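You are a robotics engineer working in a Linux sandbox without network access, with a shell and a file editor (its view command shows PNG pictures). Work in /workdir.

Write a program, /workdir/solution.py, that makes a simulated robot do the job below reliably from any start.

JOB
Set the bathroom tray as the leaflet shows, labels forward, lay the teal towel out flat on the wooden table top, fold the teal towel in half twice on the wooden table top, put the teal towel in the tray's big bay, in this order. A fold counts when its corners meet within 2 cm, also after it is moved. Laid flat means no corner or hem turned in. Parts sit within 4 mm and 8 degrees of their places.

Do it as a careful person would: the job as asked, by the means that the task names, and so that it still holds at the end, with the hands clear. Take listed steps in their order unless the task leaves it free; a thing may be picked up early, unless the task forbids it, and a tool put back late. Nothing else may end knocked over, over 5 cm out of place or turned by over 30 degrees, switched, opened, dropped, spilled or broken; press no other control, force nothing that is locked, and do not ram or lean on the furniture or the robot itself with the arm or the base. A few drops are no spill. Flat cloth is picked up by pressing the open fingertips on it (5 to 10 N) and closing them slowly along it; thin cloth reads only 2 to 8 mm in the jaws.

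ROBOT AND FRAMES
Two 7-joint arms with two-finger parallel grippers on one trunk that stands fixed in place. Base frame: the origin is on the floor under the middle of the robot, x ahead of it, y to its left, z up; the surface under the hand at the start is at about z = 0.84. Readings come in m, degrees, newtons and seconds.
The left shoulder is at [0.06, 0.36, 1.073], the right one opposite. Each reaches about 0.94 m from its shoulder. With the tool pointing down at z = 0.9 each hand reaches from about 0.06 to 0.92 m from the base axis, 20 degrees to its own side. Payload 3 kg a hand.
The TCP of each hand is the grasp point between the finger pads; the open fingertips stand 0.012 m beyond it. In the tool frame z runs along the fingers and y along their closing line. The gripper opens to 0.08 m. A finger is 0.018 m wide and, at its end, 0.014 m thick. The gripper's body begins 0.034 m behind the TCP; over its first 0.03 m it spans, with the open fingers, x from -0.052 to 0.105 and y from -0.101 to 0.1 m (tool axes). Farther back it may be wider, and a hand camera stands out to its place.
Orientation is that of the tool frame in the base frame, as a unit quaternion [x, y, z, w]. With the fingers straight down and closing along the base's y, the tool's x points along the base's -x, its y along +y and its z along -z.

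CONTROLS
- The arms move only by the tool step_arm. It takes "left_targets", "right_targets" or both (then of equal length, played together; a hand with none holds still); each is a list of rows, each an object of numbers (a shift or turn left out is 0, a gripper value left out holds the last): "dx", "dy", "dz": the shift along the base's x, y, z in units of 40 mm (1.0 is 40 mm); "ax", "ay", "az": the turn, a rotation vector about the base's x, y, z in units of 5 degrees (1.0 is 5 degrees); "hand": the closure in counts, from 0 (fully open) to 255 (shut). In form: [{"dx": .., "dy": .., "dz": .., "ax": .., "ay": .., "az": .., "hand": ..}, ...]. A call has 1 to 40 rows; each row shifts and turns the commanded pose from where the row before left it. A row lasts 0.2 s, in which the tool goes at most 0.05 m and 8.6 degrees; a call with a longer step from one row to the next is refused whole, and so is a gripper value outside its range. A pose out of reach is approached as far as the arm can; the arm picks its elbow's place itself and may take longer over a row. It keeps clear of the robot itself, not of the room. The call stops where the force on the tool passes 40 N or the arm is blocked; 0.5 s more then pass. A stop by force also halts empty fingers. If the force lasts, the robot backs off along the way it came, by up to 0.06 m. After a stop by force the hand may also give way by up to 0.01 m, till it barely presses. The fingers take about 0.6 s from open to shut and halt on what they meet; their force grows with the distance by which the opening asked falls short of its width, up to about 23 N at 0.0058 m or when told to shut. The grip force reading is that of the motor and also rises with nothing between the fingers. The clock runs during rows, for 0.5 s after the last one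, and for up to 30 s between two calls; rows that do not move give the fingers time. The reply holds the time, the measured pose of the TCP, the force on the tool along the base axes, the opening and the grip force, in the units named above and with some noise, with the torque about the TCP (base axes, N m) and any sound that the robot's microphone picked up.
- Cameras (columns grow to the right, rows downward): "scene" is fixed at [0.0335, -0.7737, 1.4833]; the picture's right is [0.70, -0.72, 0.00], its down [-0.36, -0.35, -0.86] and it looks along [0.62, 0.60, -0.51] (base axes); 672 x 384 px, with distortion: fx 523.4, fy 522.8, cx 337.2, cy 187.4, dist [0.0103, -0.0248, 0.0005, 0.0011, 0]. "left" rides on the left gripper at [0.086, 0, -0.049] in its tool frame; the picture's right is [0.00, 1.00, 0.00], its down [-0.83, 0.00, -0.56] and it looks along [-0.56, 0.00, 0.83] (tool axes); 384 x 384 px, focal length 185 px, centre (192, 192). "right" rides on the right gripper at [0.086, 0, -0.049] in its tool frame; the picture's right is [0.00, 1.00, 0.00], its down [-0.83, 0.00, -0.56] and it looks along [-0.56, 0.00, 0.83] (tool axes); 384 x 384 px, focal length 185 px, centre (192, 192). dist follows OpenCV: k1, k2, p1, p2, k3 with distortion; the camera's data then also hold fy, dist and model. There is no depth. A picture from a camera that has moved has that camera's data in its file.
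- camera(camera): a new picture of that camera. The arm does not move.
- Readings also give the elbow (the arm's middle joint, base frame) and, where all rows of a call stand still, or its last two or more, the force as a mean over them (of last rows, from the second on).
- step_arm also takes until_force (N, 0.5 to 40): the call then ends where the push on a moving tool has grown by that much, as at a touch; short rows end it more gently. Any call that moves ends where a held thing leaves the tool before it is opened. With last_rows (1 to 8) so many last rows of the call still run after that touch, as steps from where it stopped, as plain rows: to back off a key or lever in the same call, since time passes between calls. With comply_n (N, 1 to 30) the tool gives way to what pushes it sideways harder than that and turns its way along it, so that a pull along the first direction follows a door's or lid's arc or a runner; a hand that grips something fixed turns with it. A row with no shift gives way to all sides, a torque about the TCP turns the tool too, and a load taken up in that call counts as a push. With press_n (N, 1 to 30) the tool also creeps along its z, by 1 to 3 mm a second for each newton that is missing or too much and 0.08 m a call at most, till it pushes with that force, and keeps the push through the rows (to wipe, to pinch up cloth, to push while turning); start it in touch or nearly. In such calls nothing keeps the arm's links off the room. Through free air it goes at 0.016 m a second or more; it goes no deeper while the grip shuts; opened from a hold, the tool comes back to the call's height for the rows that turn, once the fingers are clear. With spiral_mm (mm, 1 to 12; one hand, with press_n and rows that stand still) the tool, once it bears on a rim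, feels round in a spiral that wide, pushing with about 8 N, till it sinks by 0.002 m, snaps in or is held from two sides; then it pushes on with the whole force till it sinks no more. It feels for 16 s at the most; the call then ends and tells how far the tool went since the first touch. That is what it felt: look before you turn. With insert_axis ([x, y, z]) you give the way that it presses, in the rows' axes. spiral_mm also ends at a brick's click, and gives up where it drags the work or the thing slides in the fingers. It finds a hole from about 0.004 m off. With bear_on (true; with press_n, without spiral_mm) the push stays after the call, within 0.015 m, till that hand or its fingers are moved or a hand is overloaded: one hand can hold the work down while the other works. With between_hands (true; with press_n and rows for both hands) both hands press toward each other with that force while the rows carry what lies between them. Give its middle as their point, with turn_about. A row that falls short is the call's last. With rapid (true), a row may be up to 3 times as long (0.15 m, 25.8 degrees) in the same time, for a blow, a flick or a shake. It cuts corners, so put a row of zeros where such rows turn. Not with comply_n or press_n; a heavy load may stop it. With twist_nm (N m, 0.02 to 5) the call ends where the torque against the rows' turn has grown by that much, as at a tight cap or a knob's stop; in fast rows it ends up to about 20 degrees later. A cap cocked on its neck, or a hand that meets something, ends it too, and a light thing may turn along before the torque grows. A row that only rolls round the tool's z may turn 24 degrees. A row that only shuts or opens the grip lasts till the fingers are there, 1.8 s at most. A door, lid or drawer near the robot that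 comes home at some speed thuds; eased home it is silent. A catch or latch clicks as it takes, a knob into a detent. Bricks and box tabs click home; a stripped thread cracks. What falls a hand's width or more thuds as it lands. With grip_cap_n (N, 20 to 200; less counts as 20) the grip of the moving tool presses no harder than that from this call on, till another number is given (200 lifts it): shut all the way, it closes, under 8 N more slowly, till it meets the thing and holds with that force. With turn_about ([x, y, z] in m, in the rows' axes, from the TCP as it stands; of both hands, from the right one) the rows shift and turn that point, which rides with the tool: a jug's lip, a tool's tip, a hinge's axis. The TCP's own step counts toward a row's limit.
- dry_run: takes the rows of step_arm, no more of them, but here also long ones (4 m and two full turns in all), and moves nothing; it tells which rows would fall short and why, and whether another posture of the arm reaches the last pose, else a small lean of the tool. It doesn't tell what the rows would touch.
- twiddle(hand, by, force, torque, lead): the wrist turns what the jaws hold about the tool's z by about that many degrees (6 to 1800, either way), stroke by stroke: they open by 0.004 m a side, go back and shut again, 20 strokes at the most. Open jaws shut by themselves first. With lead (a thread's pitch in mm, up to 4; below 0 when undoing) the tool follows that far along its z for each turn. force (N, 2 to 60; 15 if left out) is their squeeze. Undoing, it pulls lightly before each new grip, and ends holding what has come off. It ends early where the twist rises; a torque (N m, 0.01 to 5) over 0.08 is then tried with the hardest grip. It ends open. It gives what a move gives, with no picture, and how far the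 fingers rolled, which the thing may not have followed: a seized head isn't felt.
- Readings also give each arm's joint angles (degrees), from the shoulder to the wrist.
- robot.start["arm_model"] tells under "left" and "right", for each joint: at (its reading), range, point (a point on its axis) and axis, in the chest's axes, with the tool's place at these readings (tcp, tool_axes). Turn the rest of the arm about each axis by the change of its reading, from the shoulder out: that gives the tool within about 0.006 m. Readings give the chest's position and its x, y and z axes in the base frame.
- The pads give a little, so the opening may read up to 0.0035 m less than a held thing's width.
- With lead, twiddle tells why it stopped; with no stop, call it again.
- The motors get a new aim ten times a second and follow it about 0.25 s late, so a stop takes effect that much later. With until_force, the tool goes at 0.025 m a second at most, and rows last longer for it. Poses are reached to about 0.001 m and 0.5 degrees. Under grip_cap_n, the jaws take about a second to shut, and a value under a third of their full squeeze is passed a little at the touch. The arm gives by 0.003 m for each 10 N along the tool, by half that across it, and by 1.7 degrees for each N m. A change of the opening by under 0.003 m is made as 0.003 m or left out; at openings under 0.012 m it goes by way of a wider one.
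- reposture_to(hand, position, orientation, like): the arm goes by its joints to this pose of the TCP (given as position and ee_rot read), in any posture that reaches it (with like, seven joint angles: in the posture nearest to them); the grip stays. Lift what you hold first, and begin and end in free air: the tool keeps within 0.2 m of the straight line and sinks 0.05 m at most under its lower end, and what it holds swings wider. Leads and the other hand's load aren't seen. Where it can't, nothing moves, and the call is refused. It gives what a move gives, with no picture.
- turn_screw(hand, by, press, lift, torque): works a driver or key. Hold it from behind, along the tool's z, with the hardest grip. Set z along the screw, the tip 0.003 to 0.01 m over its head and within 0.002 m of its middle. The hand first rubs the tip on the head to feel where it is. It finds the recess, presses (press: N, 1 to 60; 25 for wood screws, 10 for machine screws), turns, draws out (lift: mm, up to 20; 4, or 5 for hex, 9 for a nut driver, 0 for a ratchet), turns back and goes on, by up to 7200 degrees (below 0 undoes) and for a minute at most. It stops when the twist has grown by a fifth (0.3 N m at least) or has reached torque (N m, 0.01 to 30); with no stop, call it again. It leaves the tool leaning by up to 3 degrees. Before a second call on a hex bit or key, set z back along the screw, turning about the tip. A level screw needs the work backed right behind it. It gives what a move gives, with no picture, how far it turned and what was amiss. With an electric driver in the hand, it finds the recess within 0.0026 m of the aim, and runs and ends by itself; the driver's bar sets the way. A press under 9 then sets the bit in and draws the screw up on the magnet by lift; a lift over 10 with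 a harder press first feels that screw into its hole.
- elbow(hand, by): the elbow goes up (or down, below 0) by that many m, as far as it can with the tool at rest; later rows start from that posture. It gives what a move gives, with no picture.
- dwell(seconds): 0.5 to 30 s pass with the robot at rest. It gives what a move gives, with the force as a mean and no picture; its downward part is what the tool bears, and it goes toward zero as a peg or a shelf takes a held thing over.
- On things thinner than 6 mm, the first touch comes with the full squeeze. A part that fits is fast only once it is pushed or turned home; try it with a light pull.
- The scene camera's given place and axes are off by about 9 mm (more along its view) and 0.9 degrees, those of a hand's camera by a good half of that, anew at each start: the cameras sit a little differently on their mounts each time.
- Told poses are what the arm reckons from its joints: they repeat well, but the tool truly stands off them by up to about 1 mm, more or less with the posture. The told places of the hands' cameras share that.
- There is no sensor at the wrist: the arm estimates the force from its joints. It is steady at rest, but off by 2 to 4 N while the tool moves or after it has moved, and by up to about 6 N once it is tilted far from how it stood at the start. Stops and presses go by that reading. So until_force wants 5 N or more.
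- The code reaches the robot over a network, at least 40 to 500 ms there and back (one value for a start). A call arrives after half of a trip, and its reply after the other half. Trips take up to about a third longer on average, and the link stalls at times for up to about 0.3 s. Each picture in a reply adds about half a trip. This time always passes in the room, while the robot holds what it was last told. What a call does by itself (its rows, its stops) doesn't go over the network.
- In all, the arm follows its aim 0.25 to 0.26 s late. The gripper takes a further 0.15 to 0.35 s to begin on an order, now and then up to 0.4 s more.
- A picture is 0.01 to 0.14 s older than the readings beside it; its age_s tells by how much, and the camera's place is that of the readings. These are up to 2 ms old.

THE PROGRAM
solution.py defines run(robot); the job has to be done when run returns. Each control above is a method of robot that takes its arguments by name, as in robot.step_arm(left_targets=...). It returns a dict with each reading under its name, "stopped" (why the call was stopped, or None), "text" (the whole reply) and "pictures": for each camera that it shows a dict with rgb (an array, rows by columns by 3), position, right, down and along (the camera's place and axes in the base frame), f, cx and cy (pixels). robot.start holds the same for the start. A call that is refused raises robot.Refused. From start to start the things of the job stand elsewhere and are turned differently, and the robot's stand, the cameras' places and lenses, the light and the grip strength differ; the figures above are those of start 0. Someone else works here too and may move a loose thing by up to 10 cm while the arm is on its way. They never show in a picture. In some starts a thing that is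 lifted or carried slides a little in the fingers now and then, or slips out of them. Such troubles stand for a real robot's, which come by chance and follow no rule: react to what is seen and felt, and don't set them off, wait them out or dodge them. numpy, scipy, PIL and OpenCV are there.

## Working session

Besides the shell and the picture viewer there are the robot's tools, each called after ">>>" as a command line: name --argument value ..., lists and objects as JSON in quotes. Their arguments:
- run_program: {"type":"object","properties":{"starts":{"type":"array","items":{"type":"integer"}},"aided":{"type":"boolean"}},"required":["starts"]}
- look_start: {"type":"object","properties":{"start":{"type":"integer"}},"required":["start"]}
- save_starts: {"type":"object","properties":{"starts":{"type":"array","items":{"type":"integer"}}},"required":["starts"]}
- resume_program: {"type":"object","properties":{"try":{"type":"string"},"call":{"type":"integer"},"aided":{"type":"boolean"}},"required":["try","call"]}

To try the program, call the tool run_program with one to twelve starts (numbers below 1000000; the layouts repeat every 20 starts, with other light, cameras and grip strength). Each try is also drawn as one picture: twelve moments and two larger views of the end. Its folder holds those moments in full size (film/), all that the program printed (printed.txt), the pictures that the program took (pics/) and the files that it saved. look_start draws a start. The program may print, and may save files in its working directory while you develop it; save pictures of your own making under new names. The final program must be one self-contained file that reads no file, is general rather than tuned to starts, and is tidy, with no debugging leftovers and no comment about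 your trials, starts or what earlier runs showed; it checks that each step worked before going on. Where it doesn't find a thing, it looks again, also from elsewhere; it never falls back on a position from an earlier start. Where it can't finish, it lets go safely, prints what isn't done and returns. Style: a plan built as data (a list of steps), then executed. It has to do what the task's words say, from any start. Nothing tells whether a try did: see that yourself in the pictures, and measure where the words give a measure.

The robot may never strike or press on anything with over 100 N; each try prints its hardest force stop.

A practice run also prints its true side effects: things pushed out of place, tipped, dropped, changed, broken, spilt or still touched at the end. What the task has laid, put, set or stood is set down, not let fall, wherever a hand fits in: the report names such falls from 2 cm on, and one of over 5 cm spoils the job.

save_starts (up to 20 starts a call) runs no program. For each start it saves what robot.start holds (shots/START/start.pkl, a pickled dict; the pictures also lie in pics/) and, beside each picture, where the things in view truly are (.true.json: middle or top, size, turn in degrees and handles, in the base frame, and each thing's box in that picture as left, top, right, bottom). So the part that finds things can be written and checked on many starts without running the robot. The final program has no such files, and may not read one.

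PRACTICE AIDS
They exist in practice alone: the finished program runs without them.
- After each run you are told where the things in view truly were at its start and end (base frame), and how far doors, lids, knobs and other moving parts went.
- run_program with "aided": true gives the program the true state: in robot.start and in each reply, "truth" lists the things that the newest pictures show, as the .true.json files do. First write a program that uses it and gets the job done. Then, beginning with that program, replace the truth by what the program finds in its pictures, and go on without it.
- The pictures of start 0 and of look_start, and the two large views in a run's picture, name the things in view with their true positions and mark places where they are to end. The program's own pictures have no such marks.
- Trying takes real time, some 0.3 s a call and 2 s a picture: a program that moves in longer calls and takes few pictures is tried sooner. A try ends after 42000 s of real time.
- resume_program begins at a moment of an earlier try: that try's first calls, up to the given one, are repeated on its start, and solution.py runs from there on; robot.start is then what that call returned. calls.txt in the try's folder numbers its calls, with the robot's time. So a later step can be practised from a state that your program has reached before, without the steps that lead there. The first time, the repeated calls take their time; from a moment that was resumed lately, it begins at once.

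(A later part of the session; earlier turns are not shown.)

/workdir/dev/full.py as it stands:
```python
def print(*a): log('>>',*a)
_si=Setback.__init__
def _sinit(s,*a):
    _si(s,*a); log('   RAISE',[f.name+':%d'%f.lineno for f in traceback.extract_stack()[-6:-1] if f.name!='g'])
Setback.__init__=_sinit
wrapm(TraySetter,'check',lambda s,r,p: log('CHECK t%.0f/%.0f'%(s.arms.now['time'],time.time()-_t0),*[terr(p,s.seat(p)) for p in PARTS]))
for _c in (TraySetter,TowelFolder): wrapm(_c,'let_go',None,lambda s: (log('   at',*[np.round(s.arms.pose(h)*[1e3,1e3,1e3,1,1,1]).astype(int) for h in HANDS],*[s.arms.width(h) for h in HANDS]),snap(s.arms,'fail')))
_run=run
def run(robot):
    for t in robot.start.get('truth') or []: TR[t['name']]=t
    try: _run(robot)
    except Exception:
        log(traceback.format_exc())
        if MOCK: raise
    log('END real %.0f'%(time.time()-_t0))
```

```bash
cd /workdir; ls; ls dev; wc -l dev/{core,see,find,room,tray,cloth,towel,main}.py; cat dev/mkfull.sh; cat dev/var.py
```

```text
__pycache__
dev
pics
runs
shots
solution.py
start0
v
cloth.py
core.py
dbg.py
dbgt.py
dbgw.py
e1.py
e10.py
e11.py
e12.py
e13.py
e14.py
e15.py
e16.py
e17.py
e18.py
e19.py
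e2.py
e20.py
e3.py
e4.py
e5.py
e6.py
e7.py
e8.py
e9.py
find.py
full.py
last.sh
lg.sh
lib0.py
main.py
mk.sh
mkfull.sh
mock.py
mocktray.py
multi.sh
pv.py
rect.py
room.py
see.py
show.py
t_cornerA.py
t_heap.py
t_held.py
t_label.py
t_label2.py
t_like.py
t_loc.py
t_plan.py
t_surv.py
tl.sh
towel.py
tray.py
tw0.py
var.py
vt.py
  210 dev/core.py
  144 dev/see.py
  332 dev/find.py
  106 dev/room.py
  479 dev/tray.py
  104 dev/cloth.py
  356 dev/towel.py
   63 dev/main.py
 1794 total
#!/bin/bash
X="dev/cloth.py dev/towel.py dev/main.py" /workdir/dev/mk.sh dev/dbgw.py dev/full.py "$@"
TowelFolder.PAT=START%20 in (7,10); TowelFolder.INSET=0.022 if TowelFolder.PAT else 0.05
```

```bash
cd /workdir; cat dev/core.py dev/see.py
```

```text
import itertools
import math
from dataclasses import dataclass
from functools import partial
from typing import Callable

import cv2
import numpy as np
from scipy import ndimage, optimize
from scipy.sparse import csgraph
from scipy.spatial.transform import Rotation

HANDS = ("left", "right")
SHOULDER = {"left": np.array([0.06, 0.36, 1.073]), "right": np.array([0.06, -0.36, 1.073])}
SIDE = {"left": 1.0, "right": -1.0}
TOOL_DOWN = np.diag([-1.0, 1.0, -1.0])
TABLE = 0.84
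FINGERTIP = 0.012
WRIST_REACH = 0.705
REST_JOINTS = [-26.0, -45.0, 0.0, 142.0, 0.0, 83.0, -36.0]


class Setback(Exception):
    """A step did not work out; it may be tried again."""


def other_than(hand):
    return HANDS[hand == "left"]


def unit(v):
    v = np.asarray(v, float)
    return v / max(np.linalg.norm(v), 1e-12)


def heading(v):
    return math.degrees(math.atan2(v[1], v[0]))


def towards(degrees):
    return np.array([math.cos(math.radians(degrees)), math.sin(math.radians(degrees))])


def left_of(v):
    return np.array([-v[1], v[0]])


def wrap(angle, period=360.0):
    return (angle + period / 2) % period - period / 2


def turned(v, degrees):
    """The plane vector or vectors v, turned about the origin."""
    c, s = towards(degrees)
    return np.asarray(v, float) @ np.array([[c, s], [-s, c]])


def pose(xy, z, yaw, lean=(0.0, 0.0)):
    """A tool pose: the TCP, the way its camera faces, and the way and degrees its fingers lean."""
    return np.array([xy[0], xy[1], z, yaw, lean[0], lean[1]], float)


def shifted(p, dx=0.0, dy=0.0, dz=0.0):
    return p + np.array([dx, dy, dz, 0, 0, 0])


def tool_axes(p):
    lean = Rotation.from_rotvec([p[5], -p[4], 0.0], degrees=True)
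    return (lean * Rotation.from_euler("z", p[3], degrees=True)).as_matrix() @ TOOL_DOWN


def bearing(hand, xy):
    return heading(np.asarray(xy[:2]) - SHOULDER[hand][:2])


def wrist_angles(hand, p):
    """About what the last two joints read at this pose with the elbow up: the wrist's bend, and its turn (-209 to 119)."""
    axes = tool_axes(p)
    along, centre = axes[:, 2], p[:3] - 0.207 * axes[:, 2] - SHOULDER[hand]
    forearm, outward = np.r_[unit(centre[:2]), 0.0], np.zeros(3)
    for _ in range(5):
        outward = unit(outward + unit(forearm - forearm @ along * along))
        wrist = centre - 0.088 * outward
        span = np.linalg.norm(wrist)
        slope = math.asin(wrist[2] / span) - math.acos(min((span ** 2 + 0.0476) / (0.7856 * span), 1.0)) - 0.2116
        forearm = np.r_[unit(wrist[:2]) * math.cos(slope), math.sin(slope)]
    upright = SIDE[hand] * (p[3] - bearing(hand, p))
    turn = SIDE[hand] * heading(-outward @ axes)
    return math.degrees(math.acos(forearm @ along)), upright + wrap(turn - upright)


def easy_yaw(hand, xy, yaw, period=360.0):
    """The equivalent of the yaw that is nearest to the middle of the wrist's range."""
    middle = bearing(hand, xy) - 45.0 * SIDE[hand]
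    return middle + wrap(yaw - middle, period)


def wrist_distance(hand, p):
    along = tool_axes(p)[:, 2]
    v = p[:3] - 0.207 * along - SHOULDER[hand]
    axial = v @ along
    return math.hypot(math.sqrt(max(v @ v - axial * axial, 0.0)) - 0.088, axial)


def in_reach(hand, p):
    """The pose, leaning away from the shoulder as far as is needed to reach it."""
    p = p.copy()
    for _ in range(70):
        if wrist_distance(hand, p) <= WRIST_REACH:
            break
        p[4:] += towards(bearing(hand, p))
    return p


def counts(opening):
    return float(np.clip(255.0 * (1.0 - opening / 0.08), 0.0, 255.0))


class Arms:
    """Moves the two arms along straight lines between poses and keeps the newest readings."""

    def __init__(self, robot):
        self.robot = robot
        self.now = robot.start

    def call(self, control, **arguments):
        try:
            reply = getattr(self.robot, control)(**arguments)
        except self.robot.Refused as refusal:
            raise Setback(f"{control} was refused: {refusal}") from refusal
        if "left_position" in reply:
            self.now = reply
        return reply

    def axes(self, hand):
        return Rotation.from_quat(self.now[hand + "_ee_rot"]).as_matrix()

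    def pose(self, hand):
        place, axes = np.array(self.now[hand + "_position"], float), self.axes(hand)
        lean = unit(axes[:2, 2]) * math.degrees(math.acos(np.clip(-axes[2, 2], -1, 1)))
        upright = Rotation.from_rotvec([-lean[1], lean[0], 0.0], degrees=True).as_matrix() @ axes
        about = bearing(hand, place) + SIDE[hand] * self.now[hand + "_joint angles"][6]
        return pose(place, place[2], about + wrap(heading(-upright[:, 0]) - about), lean)

    def width(self, hand):
        return self.now[hand + "_width"]

    def push(self, hand):
        return self.now[hand + "_ft_force"][2]

    def move(self, paths, step=0.045, turn=8.0, opening=None, rest=0, **options):
        """Takes each hand through its list of poses; the hands pass their poses together."""
        paths = {h: [self.pose(h)] + list(np.atleast_2d(path)) for h, path in paths.items()}
        rows = {h: [] for h in paths}
        for leg in range(1, len(next(iter(paths.values())))):
            spans = [path[leg] - path[leg - 1] for path in paths.values()]
            need = max(max(np.linalg.norm(s[:3]) / step, np.linalg.norm(s[3:]) / turn) for s in spans)
            for hand, path in paths.items():
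                stops = np.linspace(path[leg - 1], path[leg], max(1, math.ceil(need - 1e-6)) + 1)
                rows[hand] += [self.row(a, b) for a, b in zip(stops, stops[1:])]
        for hand_rows in rows.values():
            hand_rows += [{} for _ in range(rest)]
            if opening is not None:
                hand_rows[0]["hand"] = counts(opening)
        if step > 0.05 or turn > 8.3:
            options["rapid"] = True
        return self.play(rows, **options)

    def travel(self, paths, **options):
        """A brisk move through free air."""
        return self.move(paths, step=0.08, turn=20.0, **options)

    @staticmethod
    def row(a, b):
        turn = Rotation.from_matrix(tool_axes(b) @ tool_axes(a).T).as_rotvec(degrees=True)
        values = np.r_[(b[:3] - a[:3]) / 0.04, turn / 5.0]
        return {key: float(v) for key, v in zip(("dx", "dy", "dz", "ax", "ay", "az"), values)}

    def play(self, rows, **options):
        for first in range(0, len(next(iter(rows.values()))), 40):
            reply = self.call("step_arm", **{h + "_targets": r[first:first + 40] for h, r in rows.items()}, **options)
            if reply["stopped"]:
                if "left the tool" in reply["stopped"] or "until_force" not in options:
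                    raise Setback(reply["stopped"])
                break
        return reply

    def touch(self, paths, force, step=0.004):
        """Moves slowly till the push on the hand has grown by the force; tells whether it did."""
        return bool(self.move(paths, step=step, until_force=force)["stopped"])

    def straighten(self, hand):
        """At the hand's resting place, brings its elbow back up where it has wandered."""
        if np.abs(np.subtract(self.now[hand + "_joint angles"], REST_JOINTS)).max() > 30.0:
            self.call("reposture_to", hand=hand, position=list(self.now[hand + "_position"]),
                      orientation=list(self.now[hand + "_ee_rot"]), like=REST_JOINTS)

    def grip(self, hands, openings, **options):
        """Takes the fingers through these openings with the arms at rest."""
        return self.play({h: [{"hand": counts(o)} for o in np.atleast_1d(openings)] for h in hands}, **options)

    def miss(self, hand, goal):
        """How far the hand stands from the pose: in m and in degrees."""
        turn = Rotation.from_matrix(tool_axes(goal) @ self.axes(hand).T).magnitude()
        return np.linalg.norm(self.pose(hand)[:3] - goal[:3]), math.degrees(turn)

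    def check(self, hand, goal):
        distance, angle = self.miss(hand, goal)
        if distance > 0.008 or angle > 4.0:
            raise Setback(f"the {hand} hand fell short of its goal")


def disc(radius, corners=32):
    angles = np.arange(corners) * 2 * np.pi / corners
    return radius * np.c_[np.cos(angles), np.sin(angles)]


def slab(length, width, rounding=0.002):
    """The outline of a rectangle with rounded corners."""
    arc = turned(disc(rounding, 16), 11.25)
    return arc + np.sign(arc) * [length / 2 - rounding, width / 2 - rounding]


def solid(*levels):
    """The corners of a convex body that has these outlines at these heights."""
    return np.vstack([np.c_[outline, np.full(len(outline), z)] for outline, z in levels])


def placed(points, place):
    """The points of a thing that stands at this place: x, y, z and turn."""
    return np.c_[turned(points[:, :2], place[3]), points[:, 2]] + place[:3]


def ramp(values, low, high):
    return np.clip((values - low) / (high - low), 0.0, 1.0)


TABLE_TONES = np.array([0.12, -0.26, 5.15])

# How surely a pixel has a colour, by its redness, blueness and brightness against the table's wood.
COLOURS = {
    "orange": lambda red, blue, light: ramp(red, 0.08, 0.18) * np.maximum(
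        ramp(blue, -0.35, -0.75) * ramp(light, -1.5, -1.0), ramp(blue, 0.05, -0.05) * ramp(light, -0.3, -0.1)),
    "green": lambda red, blue, light: ramp(red, -0.2, -0.55) * ramp(blue, 0.1, -0.05),
    "pink": lambda red, blue, light: ramp(red - 0.25 * blue, -0.05, 0.08) * ramp(blue, 0.08, 0.26) * ramp(light, -1.7, -1.2),
    "blue": lambda red, blue, light: ramp(blue, 0.3, 0.55) * ramp(red, 0.2, 0.05),
    "yellow": lambda red, blue, light: ramp(blue + 3 * red, -0.12, -0.4) * ramp(red, -0.3, -0.15) * ramp(blue, -0.08, -0.25) * ramp(light, -1.3, -0.8),
    "white": lambda red, blue, light: ramp(blue - red, 0.1, 0.3) * ramp(abs(red + 0.08), 0.2, 0.1) * ramp(blue, 0.45, 0.35) * ramp(light, -0.9, -0.3),
    "label": lambda red, blue, light: ramp(blue, -0.02, 0.12) * ramp(abs(red + 0.05), 0.25, 0.12) * ramp(light, -1.9, -1.4),
    "teal": lambda red, blue, light: ramp(red, -0.15, -0.55) * ramp(blue, -0.15, 0.0) * ramp(blue, 0.5, 0.4),
    "wood": lambda red, blue, light: ramp(abs(red), 0.14, 0.08) * ramp(blue, 0.16, 0.1) * ramp(blue, -0.4, -0.3) * ramp(light, -1.1, -0.8),
    "brown": lambda red, blue, light: ramp(red + 0.4 * blue, 0.05, 0.18) * ramp(light, -0.1, -0.4),
}


class View:
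    """A picture of a hand's camera, with the pose of that hand and the error of the camera's mount."""

    def __init__(self, picture, tcp, tool, opening, mount):
        self.rgb = picture["rgb"].astype(np.float32)
        self.focal = picture["f"]
        self.centre = np.array([picture["cx"], picture["cy"]]) - 0.5
        self.told_origin = np.array(picture["position"], float)
        self.told_axes = np.array([picture["right"], picture["down"], picture["along"]], float).T
        self.tcp, self.tool = np.array(tcp, float), tool
        self.set_mount(mount)
        self.opening = opening
        self.free = ~self.hand_mask(opening)
        logs = np.log(cv2.GaussianBlur(self.rgb, (0, 0), 0.6) + 4.0)
        tones = np.dstack([logs[..., 0] - logs[..., 1], logs[..., 2] - logs[..., 1], logs[..., 1]])
        wood = self.free & np.all(np.abs(tones - TABLE_TONES) < [0.1, 0.16, 0.6], 2)
        table = np.median(tones[wood], 0) if wood.sum() > 2000 else TABLE_TONES
        gain = np.clip(TABLE_TONES[1] / table[1], 0.85, 1.4)
        self.tones = (tones - table) * [gain, gain, 1.0]
        smooth = np.where(self.free[..., None], cv2.GaussianBlur(np.sqrt(self.rgb), (0, 0), 0.6), np.float32("nan"))
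        self.slopes = [cv2.Sobel(smooth, -1, *order, scale=1 / 8) for order in ((1, 0), (0, 1))]

    def colour(self, *names):
        """How surely each pixel has one of these colours; not a number where the hand hides it."""
        sure = np.max([COLOURS[name](*np.moveaxis(self.tones, 2, 0)) for name in names], 0)
        return np.where(self.free, sure, np.nan)

    def set_mount(self, mount):
        self.origin = self.told_origin + self.told_axes @ mount[:3]
        self.axes = self.told_axes @ Rotation.from_rotvec(mount[3:]).as_matrix()

    def pixels(self, points):
        local = (points - self.origin) @ self.axes
        return self.centre + self.focal * local[..., :2] / np.maximum(local[..., 2:], 1e-3)

    def points(self, pixels, z):
        """Where the rays of these pixels meet the level z."""
        flat = (np.asarray(pixels, float) - self.centre) / self.focal
        rays = np.concatenate([flat, np.ones_like(flat[..., :1])], -1) @ self.axes.T
        return self.origin + rays * (z - self.origin[2]) / np.minimum(rays[..., 2:], -1e-3)

    def mask(self, *solids):
        covered = np.zeros(self.rgb.shape[:2], np.uint8)
        for corners in solids:
            hull = cv2.convexHull(np.clip(self.pixels(corners), -1e4, 1e4).astype(np.float32))
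            cv2.fillConvexPoly(covered, np.round(hull * 16).astype(np.int32), 1, shift=4)
        return covered > 0

    def hand_mask(self, opening):
        tip = slab(0.024, 0.021) + [0.0, opening / 2 + 0.007]
        root = slab(0.030, 0.026) + [0.0, opening / 2 + 0.020]
        fingers = [solid((tip, 0.014), (tip, -0.010)), solid((tip, 0.0), (root, -0.020), (root, -0.036))]
        parts = fingers + [f * [1, -1, 1] for f in fingers] + [solid((slab(0.05, 0.22), -0.030), (slab(0.05, 0.22), -0.07))]
        return self.mask(*(self.tcp + part @ self.tool.T for part in parts))

    def sample(self, image, pixels):
        """The image at these pixels; not a number outside it."""
        pixels = np.asarray(pixels, np.float32)
        return cv2.remap(image.astype(np.float32), pixels[..., 0], pixels[..., 1], cv2.INTER_LINEAR,
                         borderValue=(math.nan,) * 3)

    def outline(self, solids, spacing=3.0):
        """Points of the solids that lie on their joint silhouette, and its outward normals in the picture."""
        flats = [self.pixels(corners).astype(np.float32) for corners in solids]
        hulls = [cv2.convexHull(flat, returnPoints=False)[:, 0] for flat in flats]
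        points, normals = [], []
        for corners, flat, hull in zip(solids, flats, hulls):
            sides = flat[np.roll(hull, -1)] - flat[hull]
            lengths = np.maximum(np.linalg.norm(sides, axis=1), 1e-6)
            ends = np.cumsum(lengths)
            stops = np.linspace(0.0, ends[-1], int(np.clip(ends[-1] / spacing, 12, 300)), endpoint=False)
            k = np.searchsorted(ends, stops)
            share = (1.0 - (ends[k] - stops) / lengths[k])[:, None]
            near, far = hull[k], np.roll(hull, -1)[k]
            depth = np.maximum((corners - self.origin) @ self.axes[:, 2], 1e-3)[:, None]
            share = share * depth[near] / (share * depth[near] + (1 - share) * depth[far])
            spots = corners[near] * (1 - share) + corners[far] * share
            bare = np.ones(len(spots), bool)
            for other, other_hull in zip(flats, hulls):
                if other is not flat:
                    bare &= [cv2.pointPolygonTest(other[other_hull], tuple(p), True) < -1.0 for p in self.pixels(spots)]
            points.append(spots[bare])
            normals.append((sides[k][:, ::-1] * [1, -1] / lengths[k, None])[bare])
        return np.vstack(points), np.vstack(normals)

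    def edges(self, image, points, normals, reach):
        """Near each point, the pixel where the image falls most steeply along the normal, and that fall."""
        steps = np.arange(-reach - 1.5, reach + 1.6, 0.5)
        start = self.pixels(points)
        line = start[:, None] + steps[:, None] * normals[:, None]
        aside = normals[:, None, ::-1] * [1, -1]
        profile = sum(self.sample(image, line + k * aside) for k in (-1, 0, 1)) / 3
        fall = profile[:, :-4] - profile[:, 4:]
        seen = np.isfinite(fall).all(1)
        fall = np.nan_to_num(fall)
        best = np.argmax(fall[:, 1:-1] * (1.0 - 0.3 * (steps[3:-3] / reach) ** 2), 1) + 1
        before, peak, after = (fall[np.arange(len(best)), best + k] for k in (-1, 0, 1))
        nudge = np.clip(0.5 * (after - before) / np.maximum(2 * peak - before - after, 1e-6), -1, 1)
        return start + (steps[best + 2] + 0.5 * nudge)[:, None] * normals, np.where(seen, np.maximum(peak, 0.0), 0.0), seen
```

```bash
cd /workdir; cat dev/find.py dev/room.py
```

```text
TRAY_OUTLINE = slab(0.28, 0.30, 0.008)
BAY_OUTLINE = slab(0.264, 0.192) + [0.0, -0.046]
TRAY_FLOOR, STRIP_TOP, TRAY_RIM = 0.006, 0.0275, 0.030
STRIP_Y = 0.0985
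HOLES = ((0.110, 0.017), (0.068, 0.017), (0.026, 0.017), (-0.028, 0.028))
CAP, LABEL_BAND, LABEL_HALF_ARC = disc(0.011), (0.0303, 0.0677), 68
BOTTLE_TINTS = {"orange": (0.6, -1.0), "green": (-1.2, -0.4), "pink": (1.8, 0.8)}
RIM_WEIGHT = {"orange": 0.5, "green": 0.7, "pink": 0.7, "blue": 0.5, "yellow": 1.5, "white": 0.5}
PAD_SIDE, PAD_TIP = 0.0091, 0.0092


@dataclass(frozen=True, eq=False)
class Part:
    """A part of the set. A bottle's turn is the way that its label faces."""
    name: str
    kind: str
    colour: str
    size: tuple  # length, width and height
    face: float  # the height at which its top edge shows
    grip: float  # the height of the TCP over its foot when it is held
    seat: tuple  # its place in the tray's frame, as the leaflet shows it
    sink: float  # how deep it goes into its seat

    @property
    def outline(self):
        return disc(self.size[0] / 2) if self.kind != "bar" else slab(*self.size[:2], 0.007)

    @property
    def height(self):
        return self.size[2]

    @property
    def top(self):
        """The height of the middle of its upper side."""
        return 0.0105 if self is DISH else self.height

    @property
    def held(self):
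        """Its width between the fingers."""
        return 0.022 if self.kind == "bottle" else self.size[1]

    @property
    def opening(self):
        return self.held + (0.018 if self.height > 0.05 else 0.014)

    def solids(self, place, lowest=0.0):
        levels = [((self.outline, lowest), (self.outline, self.height))]
        if self.kind == "bottle":
            levels = [((self.outline, lowest), (self.outline, 0.071), (CAP, 0.077)), ((CAP, 0.077), (CAP, self.face))]
        return [placed(solid(*level), place) for level in levels]

    def marks(self, view, place, hidden):
        """Points on those of the part's edges that show well in this view, and their normals in the picture."""
        def ring(outline, z):
            return view.outline([placed(solid((outline, z)), place)], 2.5)

        def only(mark, keep):
            return mark[0][keep], mark[1][keep]

        tops = {"bottle": CAP, "cup": disc(0.0232), "bar": slab(self.size[0] - 0.0012, self.size[1] - 0.001, 0.007)}
        marks = [ring(tops.get(self.kind, self.outline), self.face)]
        if self.kind in ("bottle", "cup"):
            wall = view.outline(self.solids(place), 2.5)
            marks.append(only(wall, (wall[0][:, 2] > place[2] + 0.025) & (wall[0][:, 2] < place[2] + 0.094)))
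        for z in LABEL_BAND if self.kind == "bottle" else ():
            arc = ring(self.outline, z)
            marks.append(only(arc, (arc[0] - place[:3])[:, :2] @ unit((view.origin - place[:3])[:2]) > 0.006))
        points, normals = (np.vstack(both) for both in zip(*marks))
        return only((points, normals), view.sample(hidden, view.pixels(points)[None])[0] < 0.5)

    def colour_in(self, view):
        """How surely each pixel shows this part, with its label or its inside."""
        own = view.colour(self.colour)
        if self.kind == "bottle":
            return np.maximum(own, view.colour("label"))
        if self.kind == "cup":
            blobs = cv2.morphologyEx(np.uint8(own > 0.4), cv2.MORPH_CLOSE, np.ones((5, 5)))
            for blob in cv2.findContours(blobs, cv2.RETR_EXTERNAL, cv2.CHAIN_APPROX_SIMPLE)[0]:
                cv2.fillConvexPoly(blobs, cv2.convexHull(blob), 1)
            return np.maximum(own, cv2.erode(blobs, np.ones((3, 3))))
        return own


ORANGE, GREEN, PINK = (
    Part(f"{colour} bottle", "bottle", colour, (0.032, 0.032, 0.096), 0.095, 0.092, (x, STRIP_Y, TRAY_FLOOR, 180.0), 0.0215)
    for colour, (x, _) in zip(("orange", "green", "pink"), HOLES))
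DISH = Part("soap dish", "bar", "white", (0.072, 0.046, 0.020), 0.020, 0.0212, (-0.1038, STRIP_Y, 0.0225, 90.0), 0.005)
SOAP = Part("soap", "bar", "yellow", (0.052, 0.030, 0.020), 0.0178, 0.0232, (-0.1038, STRIP_Y, 0.033, 90.0), 0.0095)
MUG = Part("mug", "cup", "blue", (0.054, 0.054, 0.082), 0.082, 0.076, (HOLES[3][0], STRIP_Y, TRAY_FLOOR, 0.0), 0.0215)
COVER = Part("mug cover", "lid", "white", (0.060, 0.060, 0.016), 0.016, 0.016, (HOLES[3][0], STRIP_Y, 0.076, 0.0), 0.012)
PARTS = (ORANGE, GREEN, PINK, MUG, SOAP, DISH, COVER)


def local(points, place):
    """The points in the frame of a thing that stands at this place."""
    return placed(np.atleast_2d(points) - place[:3], (0.0, 0.0, 0.0, -place[3]))


def depth_inside(outline, xy):
    """How far the point lies inside the outline; negative outside."""
    return cv2.pointPolygonTest(np.float32(outline * 1000), (xy[0] * 1000.0, xy[1] * 1000.0), True) / 1000


class Chart:
    """A grid over a level patch of the room, for looking at pictures as from straight above."""

    def __init__(self, low, high, cell):
        self.low, self.cell = np.array(low, float), cell
        self.xy = np.stack(np.meshgrid(*(np.arange(a, b, cell) for a, b in zip(low, high)), indexing="ij"), -1)

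    def of(self, view, image, z):
        return view.sample(image, view.pixels(np.dstack([self.xy, np.full(self.xy.shape[:2], z)])))

    def place(self, index):
        return self.low + np.asarray(index) * self.cell

    def mask(self, outline):
        covered = np.zeros(self.xy.shape[:2], np.uint8)
        cv2.fillPoly(covered, [np.round((outline - self.low)[:, ::-1] / self.cell * 16).astype(np.int32)], 1, shift=4)
        return covered > 0


def spot_tray(view):
    """The tray's rough place, or None: a brown frame of its size with dark holes along one side."""
    chart, stencil = Chart((0.1, -0.6), (1.0, 0.6), 0.003), Chart((-0.225, -0.225), (0.226, 0.226), 0.003)
    brown = np.nan_to_num(chart.of(view, view.colour("brown"), TABLE + STRIP_TOP), nan=0.4)
    scores = []
    for turn in range(-44, 45, 4):
        inner, frame, outer = (stencil.mask(turned(slab(0.28 + k, 0.30 + k), turn)) for k in (-0.04, 0.0, 0.03))
        template = (frame & ~inner) / (frame & ~inner).sum() - (outer & ~frame) / (outer & ~frame).sum()
        match = cv2.filter2D(brown, -1, template.astype(np.float32), borderType=cv2.BORDER_CONSTANT)
        scores.append((match.max(), *chart.place(np.unravel_index(match.argmax(), match.shape)), TABLE, turn))
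    return np.array(max(scores)[1:]) if max(scores)[0] > 0.45 else None


def pad_marks(view):
    """Points on the outer edges and tips of the dark finger pads, and their normals in the picture."""
    half, spread = view.opening / 2, np.linspace(0.0, 1.0, 6)
    side = np.c_[np.full(6, 0.009), np.full(6, half + PAD_SIDE), 0.007 - 0.010 * spread]
    tip = np.c_[np.full(6, 0.009), half + 0.002 + 0.005 * spread, np.full(6, PAD_TIP)]
    points = np.vstack([side, side * [1, -1, 1], tip, tip * [1, -1, 1]])
    return view.tcp + points @ view.tool.T, np.repeat([[1.0, 0.0], [-1.0, 0.0], [0.0, -1.0], [0.0, -1.0]], 6, 0)


def fit_tray(views, tray, mount=None, reaches=(20, 12, 6, 4, 3, 2)):
    """Fits the tray's place to its edges, and the camera's mount too if a guess of it is given.

    Returns the place, the mount and the share of the holes' rims that was met."""
    rims = [solid((disc(radius) + [x, STRIP_Y], STRIP_TOP)) for x, radius in HOLES]
    frame = solid((TRAY_OUTLINE, 0.001), (TRAY_OUTLINE, TRAY_RIM - 0.002))
    x = np.r_[tray[0], tray[1], tray[3], 0.0, 0.0, [] if mount is None else mount]
    scale = np.r_[0.001, 0.001, 0.3, 1.0, 1.0, [0.001] * 3, [0.003] * 3][:len(x)]
    darks = [-np.log(view.rgb[..., 1] + 15.0) for view in views]
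    images = [(np.where(view.free & (view.colour("white", "blue", "pink", "green") < 0.3), dark, np.nan), view.colour("brown"))
              for view, dark in zip(views, darks)]

    def adopt(x):
        for view in views if mount is not None else ():
            view.set_mount(x[5:])
        return np.array([x[0], x[1], TABLE, x[2]])

    def errors(x):
        place = adopt(x)
        gaps = [np.sum((view.pixels(points if kind == "pad" else placed(points, place)) - found) * normals, 1)
                + {"rim": x[3], "frame": x[4], "pad": x[3]}[kind] for view, kind, points, normals, found, _ in marks]
        return np.concatenate([gap * mark[5] for gap, mark in zip(gaps, marks)] + [x[3:] / scale[3:] / 5])

    for reach in reaches:
        place, marks, in_sight = adopt(x), [], 0
        for view, dark, (rim_image, frame_image) in zip(views, darks, images):
            shapes = [("frame", frame_image, min(1.0, reach / 14) ** 2, view.outline([placed(frame, place)], 5.0))]
            if reach <= 6:
                shapes += [("rim", rim_image, 1.0, view.outline([placed(rim, place)], 2.0)) for rim in rims]
            if reach <= 4 and mount is not None:
                shapes.append(("pad", np.maximum(dark, -4.3), 1.0, pad_marks(view)))
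            for kind, image, weight, (points, normals) in shapes:
                found, fall, seen = view.edges(image, points, normals, 2 * reach if kind == "pad" else reach)
                clear = fall > 0.12
                in_sight += seen.sum() * (kind == "rim")
                marks.append((view, kind, (points if kind == "pad" else local(points, place))[clear], normals[clear],
                              found[clear], math.sqrt(weight) * np.minimum(fall[clear] / 0.4, 1.0)))
        x = optimize.least_squares(errors, x, loss="cauchy", f_scale=reach / 6, x_scale=scale, max_nfev=15).x
    on_rim = np.concatenate([np.full(len(mark[2]), mark[1] == "rim") for mark in marks])
    met = np.sum(np.abs(errors(x)[:len(on_rim)][on_rim]) < 0.5)
    return adopt(x), x[5:], met / max(in_sight, 60)


def spot_part(views, part, chart, base, hidden):
    """The likeliest few rough places of the part on the chart.

    For each view, hidden marks the pixels that other things take up."""
    size = np.abs(part.outline).max() + 0.02
    size -= size % chart.cell
    stencil = Chart((-size, -size), (size + 1e-4, size + 1e-4), chart.cell)
    top = CAP if part.kind == "bottle" else part.outline
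    levels = [(top, 1.0), (part.outline, 0.75), (part.outline, 0.4)] if part.height > 0.05 else [(top, 1.0)]
    images = [[np.where(mask, np.nan, image) for image in (view.colour(part.colour), part.colour_in(view))]
              for view, mask in zip(views, hidden)]

    def layer(which, share):
        seen = np.array([chart.of(view, image[which], base + share * part.height) for view, image in zip(views, images)])
        return (np.nansum(seen, 0) + 0.003) / (np.isfinite(seen).sum(0) + 0.01)

    def mean_over(image, mask):
        return cv2.filter2D(np.float32(image), -1, np.float32(mask / mask.sum()))

    layers = [layer(int(part.kind == "cup" or share < 0.7), share) for _, share in levels]
    turns, matches = range(0, 180, 10) if part.kind == "bar" else [0], []
    for turn in turns:
        match = np.mean([mean_over(image, stencil.mask(turned(outline, turn)))
                         for image, (outline, _) in zip(layers, levels)], 0)
        if len(levels) == 1:
            inside = stencil.mask(turned(top, turn))
            match -= mean_over(layers[0], ndimage.binary_dilation(inside, iterations=round(0.008 / chart.cell)) & ~inside)
        matches.append(match)
    best, places = np.max(matches, 0), []
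    while len(places) < 4 and best.max() > 0.3:
        index = np.unravel_index(best.argmax(), best.shape)
        places.append(np.r_[chart.place(index), base, turns[np.argmax([match[index] for match in matches])]])
        best[np.linalg.norm(chart.xy - places[-1][:2], axis=2) < 0.018] = 0.0
    return places


def likeness(views, part, place, hidden):
    """How well the part's silhouette at this place sets its colour off from what is around it, from 0 to 1."""
    sums = np.zeros((2, 2))
    for view, mask in zip(views, hidden):
        whole, inside = (view.mask(*part.solids(place, lowest)) for lowest in (0.0, 0.3 * part.height))
        around = ndimage.binary_dilation(whole, iterations=6) & ~ndimage.binary_dilation(whole, iterations=1)
        for k, (zone, image) in enumerate(((inside, part.colour_in(view)), (around, view.colour(part.colour)))):
            values = image[zone & view.free & ~mask]
            sums[k] += values.sum(), len(values)
    return sums[0, 0] / (sums[0, 1] + 30) - sums[1, 0] / (sums[1, 1] + 10)


class Template:
    """The edges by which a part at about this place is known in these views: sharp ones, and the rim of its colour."""

    def __init__(self, views, part, place, hidden, lowest=0.0):
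        self.sharp = [(view, *part.marks(view, place, mask)) for view, mask in zip(views, hidden)]
        self.rims = [(view, *view.outline(part.solids(place, lowest), 2.5), np.where(mask, np.nan, part.colour_in(view)))
                     for view, mask in zip(views, hidden)]

    def scores(self, moved):
        """How sharp the edges are, and how well the colour's rim is met, for each of the ways in which the points are moved."""
        sharp, rim = [], []
        for view, points, normals in self.sharp:
            if len(points):
                pixels = view.pixels(moved(points))
                slope = sum(view.sample(view.slopes[k], pixels) * normals[:, k, None] for k in (0, 1))
                sharp.append(np.nan_to_num(np.sqrt(np.linalg.norm(slope, axis=2) + 0.05), nan=0.4))
        for view, points, normals, colour in self.rims:
            pixels = view.pixels(moved(points))
            rim.append(np.nan_to_num(view.sample(colour, pixels - 1.5 * normals) - view.sample(colour, pixels + 1.5 * normals), nan=0.2))
        rim = np.hstack(rim)
        sharp = np.hstack([np.zeros((len(rim), 5)), *sharp])
        return sharp.mean(1), rim.mean(1)


def grid(*ticks):
    return np.stack(np.meshgrid(*ticks, indexing="ij"), -1).reshape(-1, len(ticks))


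def fit_part(views, part, place, hidden, window=0.012):
    """Shifts and turns the part to where its edges best meet those of the pictures; also tells how sharp they are."""
    place = place.copy()
    for step, count in ((0.001, round(window / 0.001)), (0.0005, 3), (0.0002, 3)):
        ticks = np.arange(-count, count + 1) * step
        shifts, template = grid(ticks, ticks, [0.0]), Template(views, part, place, hidden, 0.25 * part.height)
        options = []
        for turn in np.arange(-3, 4) * step * 2000 if part.kind == "bar" else [0.0]:
            sharp, rim = template.scores(lambda points: placed(points - place[:3], (*place[:3], turn)) + shifts[:, None])
            score = sharp + RIM_WEIGHT[part.colour] * rim - 2e-4 * np.linalg.norm(shifts, axis=1) - 1e-7 * abs(turn)
            options.append((score.max(), sharp[score.argmax()], *shifts[score.argmax()], turn))
        place += max(options)[2:]
    return place, max(options)[1]


def fit_held(view, part, place, facing):
    """How far the foot of a held part hangs from this place, after it may have slid down and swung in the fingers."""
    template = Template([view], part, place, [np.zeros_like(view.free)])
    pivot, across = place[2] + part.grip, left_of(facing)
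    spread = np.array([0.02, 0.01, 0.002] if part.height > 0.05 else [0.0, 0.0, 0.003])
    best, slides = np.zeros(4), np.arange(-0.002, 0.0161, 0.001)

    def moved(points, options):
        share = (pivot - points[:, 2]) / part.grip
        along, aside, shift, slide = options.T[..., None]
        level = (along * share + shift)[..., None] * facing + (aside * share)[..., None] * across
        return points + np.dstack([level, np.broadcast_to(-slide, level.shape[:2])])

    for scale, counts_ in ((1.0, (5, 3, 1)), (0.2, (3, 3, 2))):
        ticks = [np.unique(np.linspace(-1, 1, 2 * count + 1) * scale * size) for count, size in zip(counts_, spread)]
        options = best + grid(*ticks, slides if scale == 1.0 else np.arange(-2, 3) * 0.0005)
        sharp, rim = template.scores(lambda points: moved(points, options))
        best = options[np.argmax(sharp + RIM_WEIGHT[part.colour] * rim - np.abs(options) @ [4.0, 4.0, 15.0, 4.0])]
    return moved(place[None, :3], best[None])[0, 0] - place[:3]


def label_band(view, part, place, hidden):
    """For each degree round the bottle: how squarely the camera sees it, how much it looks like paper, and its tint."""
    outward = disc(1.0, 360)
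    wall = np.array([np.c_[place[:2] + 0.016 * outward, np.full(360, place[2] + z)]
                     for z in np.linspace(LABEL_BAND[0] + 0.004, LABEL_BAND[1] - 0.005, 12)])
    sight = view.origin - wall[6]
    layers = np.dstack([view.colour("label") - view.colour(part.colour), view.tones[..., :2] @ BOTTLE_TINTS[part.colour]])
    band = view.sample(np.where(hidden[..., None], np.nan, layers), view.pixels(wall))
    seen = np.isfinite(band).all(2)
    paper, tint = (np.where(seen[..., None], band, 0.0).sum(0) / np.maximum(seen.sum(0), 1)[:, None]).T
    facing = np.sum(sight[:, :2] * outward, 1) / np.linalg.norm(sight, axis=1)
    return np.maximum(facing - 0.2, 0.0) / np.linalg.norm(sight, axis=1) * (seen.sum(0) >= 8), paper, tint


def label_heading(views, part, place, hidden):
    """The way that the bottle's label faces, and whether an upright edge of it was seen squarely."""
    angles = np.arange(360.0)
    bands = [label_band(view, part, fit_part([view], part, place, [mask], 0.003)[0], mask) for view, mask in zip(views, hidden)]
    votes = sum(weight * (paper - 0.15) for weight, paper, _ in bands)
    match = np.sign(LABEL_HALF_ARC - np.abs(wrap(angles[:, None] - angles))) @ votes
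    rough = heading(disc(1.0, 360)[match >= match.max() - 0.02 * np.abs(votes).sum()].sum(0))
    edges = {-1: [], 1: []}
    for (weight, _, tint), side in itertools.product(bands, edges):
        step = side * sum(np.roll(tint, -k) - np.roll(tint, k) for k in range(1, 11)) / 10
        weight = np.minimum(np.roll(weight, 10), np.roll(weight, -10))
        offset = wrap(angles - rough - side * LABEL_HALF_ARC)
        best = np.argmax(ndimage.gaussian_filter1d(step * (weight > 0.05), 2.0, mode="wrap") * (np.abs(offset) <= 25))
        if step[best] > 0.2 and weight[best] > 0.3 and abs(offset[best]) < 25:
            edges[side].append((offset[best], weight[best] ** 2))
    offsets = [np.average([o for o, _ in seen], weights=[w for _, w in seen]) for seen in edges.values() if seen]
    return (rough + np.mean(offsets), True) if offsets else (rough, False)


def shell(x, y, up, spacing):
    """Points on the faces of a box, in the tool frame; up counts from the TCP toward the wrist."""
    ticks = [np.linspace(a, b, math.ceil((b - a) / spacing) + 1) for a, b in (x, y, up)]
    grid = np.stack(np.meshgrid(*ticks, indexing="ij"), -1)
    face = np.ones(grid.shape[:3], bool)
    face[1:-1, 1:-1, 1:-1] = False
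    return grid[face] * [1, 1, -1]


HAND_BODY = np.vstack([
    shell((-0.021, 0.021), (-0.103, 0.103), (0.034, 0.055), 0.016),
    shell((-0.027, 0.027), (-0.103, 0.103), (0.065, 0.085), 0.016),
    shell((-0.033, 0.033), (-0.103, 0.103), (0.10, 0.18), 0.018),
    shell((-0.052, -0.03), (-0.02, 0.02), (0.038, 0.056), 0.014),
    shell((0.03, 0.11), (-0.018, 0.018), (0.045, 0.09), 0.016),
    solid(*((disc(0.039 if up < 0.12 else 0.046, 16), -up) for up in np.arange(0.07, 0.21, 0.015)))])


def hand_points(*openings):
    """Points on the hand with its fingers at these openings, in the tool frame."""
    finger = np.vstack([shell((-0.009, 0.009), (0.0, 0.014), (-FINGERTIP, 0.008), 0.007),
                        shell((-0.011, 0.011), (0.006, 0.026), (0.018, 0.034), 0.011)])
    return np.vstack([HAND_BODY] + [(finger + [0.0, opening / 2, 0.0]) * [1, side, 1] for opening in openings for side in (1, -1)])


def block(place, size, rounding=0.0):
    """An upright prism with rounded corners that stands at this place."""
    return np.array([place[0], place[1], place[2] + size[2] / 2, *towards(place[3]), *np.divide(size, 2), rounding])


def clearance(points, blocks):
    """The least distance of the points from the blocks, up to 0.02 m."""
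    least, low, high = 0.02, points.min(0), points.max(0)
    for x, y, z, cos, sin, half_x, half_y, half_z, rounding in blocks:
        span = np.array([abs(cos) * half_x + abs(sin) * half_y, abs(sin) * half_x + abs(cos) * half_y, half_z]) + least
        if np.any(low > (x, y, z) + span) or np.any(high < (x, y, z) - span):
            continue
        dx, dy, dz = (points - (x, y, z)).T
        over_x = np.maximum(np.abs(cos * dx + sin * dy) - half_x + rounding, 0.0)
        over_y = np.maximum(np.abs(cos * dy - sin * dx) - half_y + rounding, 0.0)
        beside = np.maximum(np.hypot(over_x, over_y) - rounding, 0.0)
        least = min(least, np.hypot(beside, np.maximum(np.abs(dz) - half_z, 0.0)).min())
    return least


def pose_clearance(p, points, blocks):
    return clearance(p[:3] + points @ tool_axes(p).T, blocks)


def reachable(hand, p):
    if wrist_distance(hand, p) > WRIST_REACH + 0.003:
        return False
    bend, turn = wrist_angles(hand, p)
    return bend >= 12.0 and -200.0 <= turn <= 116.0


def leg_is_free(hand, a, b, points, blocks, margin):
    stops = math.ceil(np.linalg.norm((b - a)[:3]) / 0.015 + np.linalg.norm((b - a)[3:]) / 9.0)
    return all(wrist_distance(hand, p) <= WRIST_REACH + 0.008 and pose_clearance(p, points, blocks) >= margin
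               for p in np.linspace(a, b, stops + 1)[1:])


def bends(start, goal, load, blocks, stops):
    """The stops on the shortest level way on which the load, given by points about its place, keeps clear."""
    nodes = np.vstack([start, stops, goal])
    lengths = np.zeros((len(nodes), len(nodes)))
    for (i, a), (j, b) in itertools.combinations(enumerate(nodes), 2):
        length = np.linalg.norm(b - a)
        line = np.c_[np.linspace(a, b, math.ceil(length / 0.01) + 1), np.zeros(math.ceil(length / 0.01) + 1)]
        room = clearance((line[:, None] + load).reshape(-1, 3), blocks)
        lengths[i, j] = (room >= 0.0045) * (length + 0.02 + 10.0 * max(0.012 - room, 0.0))
    before = csgraph.dijkstra(lengths, directed=False, indices=0, return_predecessors=True)[1]
    way, node = [], before[-1]
    while node > 0:
        way, node = [nodes[node]] + way, before[node]
    return way


def route(hand, start, goal, points, blocks, load=None, stops=None):
    """The poses of the lowest free way from start to goal, or None. A load is carried round things by way of the stops."""
    margin = 0.009 if load is None else 0.004
    ends = [min(margin, pose_clearance(p, points, blocks) - 0.001) for p in (start, goal)]
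    for level in np.arange(min(start[2], goal[2]), max(start[2], goal[2], 1.12) + 0.02, 0.02):
        first, last = (shifted(p, dz=max(level - p[2], 0.0)) for p in (start, goal))
        ways = [[]]
        if load is not None:
            ways = [bends(first[:2], last[:2], load + [0.0, 0.0, level], blocks, stops)]
            ways += sorted(stops[:, None], key=lambda way: np.linalg.norm(way - [start[:2], goal[:2]], axis=1).sum())[:10]
        for way in ways:
            middle = [np.r_[xy, level, between[3:]] for xy, between in zip(way, np.linspace(first, last, len(way) + 2)[1:])]
            path = [start, first, *middle, last, goal]
            margins = [ends[0], *[max(min(ends), 0.003)] * (len(middle) + 1), ends[1]]
            if all(leg_is_free(hand, a, b, points, blocks, least) for a, b, least in zip(path, path[1:], margins)):
                return [b for a, b in zip(path, path[1:]) if np.any(a != b)] or [goal]
    return None


# Place and size in the tray's frame: its walls and its strip.
TRAY_BLOCKS = (((-0.136, 0.0, 0.0), (0.008, 0.30, TRAY_RIM)), ((0.136, 0.0, 0.0), (0.008, 0.30, TRAY_RIM)),
               ((0.0, -0.146, 0.0), (0.28, 0.008, TRAY_RIM)), ((0.0, 0.101, 0.0), (0.28, 0.098, TRAY_RIM)))
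# What the hands keep out of beside the tray: the scale's pan, its body, the tub and the laundry in it.
KEEP_OUT = (((0.264, 0.269, 0.206), (0.324, 0.334, 0.02), 0.0), ((0.264, 0.269, 0.19), (0.29, 0.30, 0.02), 0.0),
            ((0.261, 0.27, 0.0), (0.24, 0.21, 0.16), 0.01),
            ((-0.046, 0.301, 0.0), (0.27, 0.22, 0.098), 0.01), ((-0.04, 0.31, 0.0), (0.2, 0.16, 0.14), 0.05))
```

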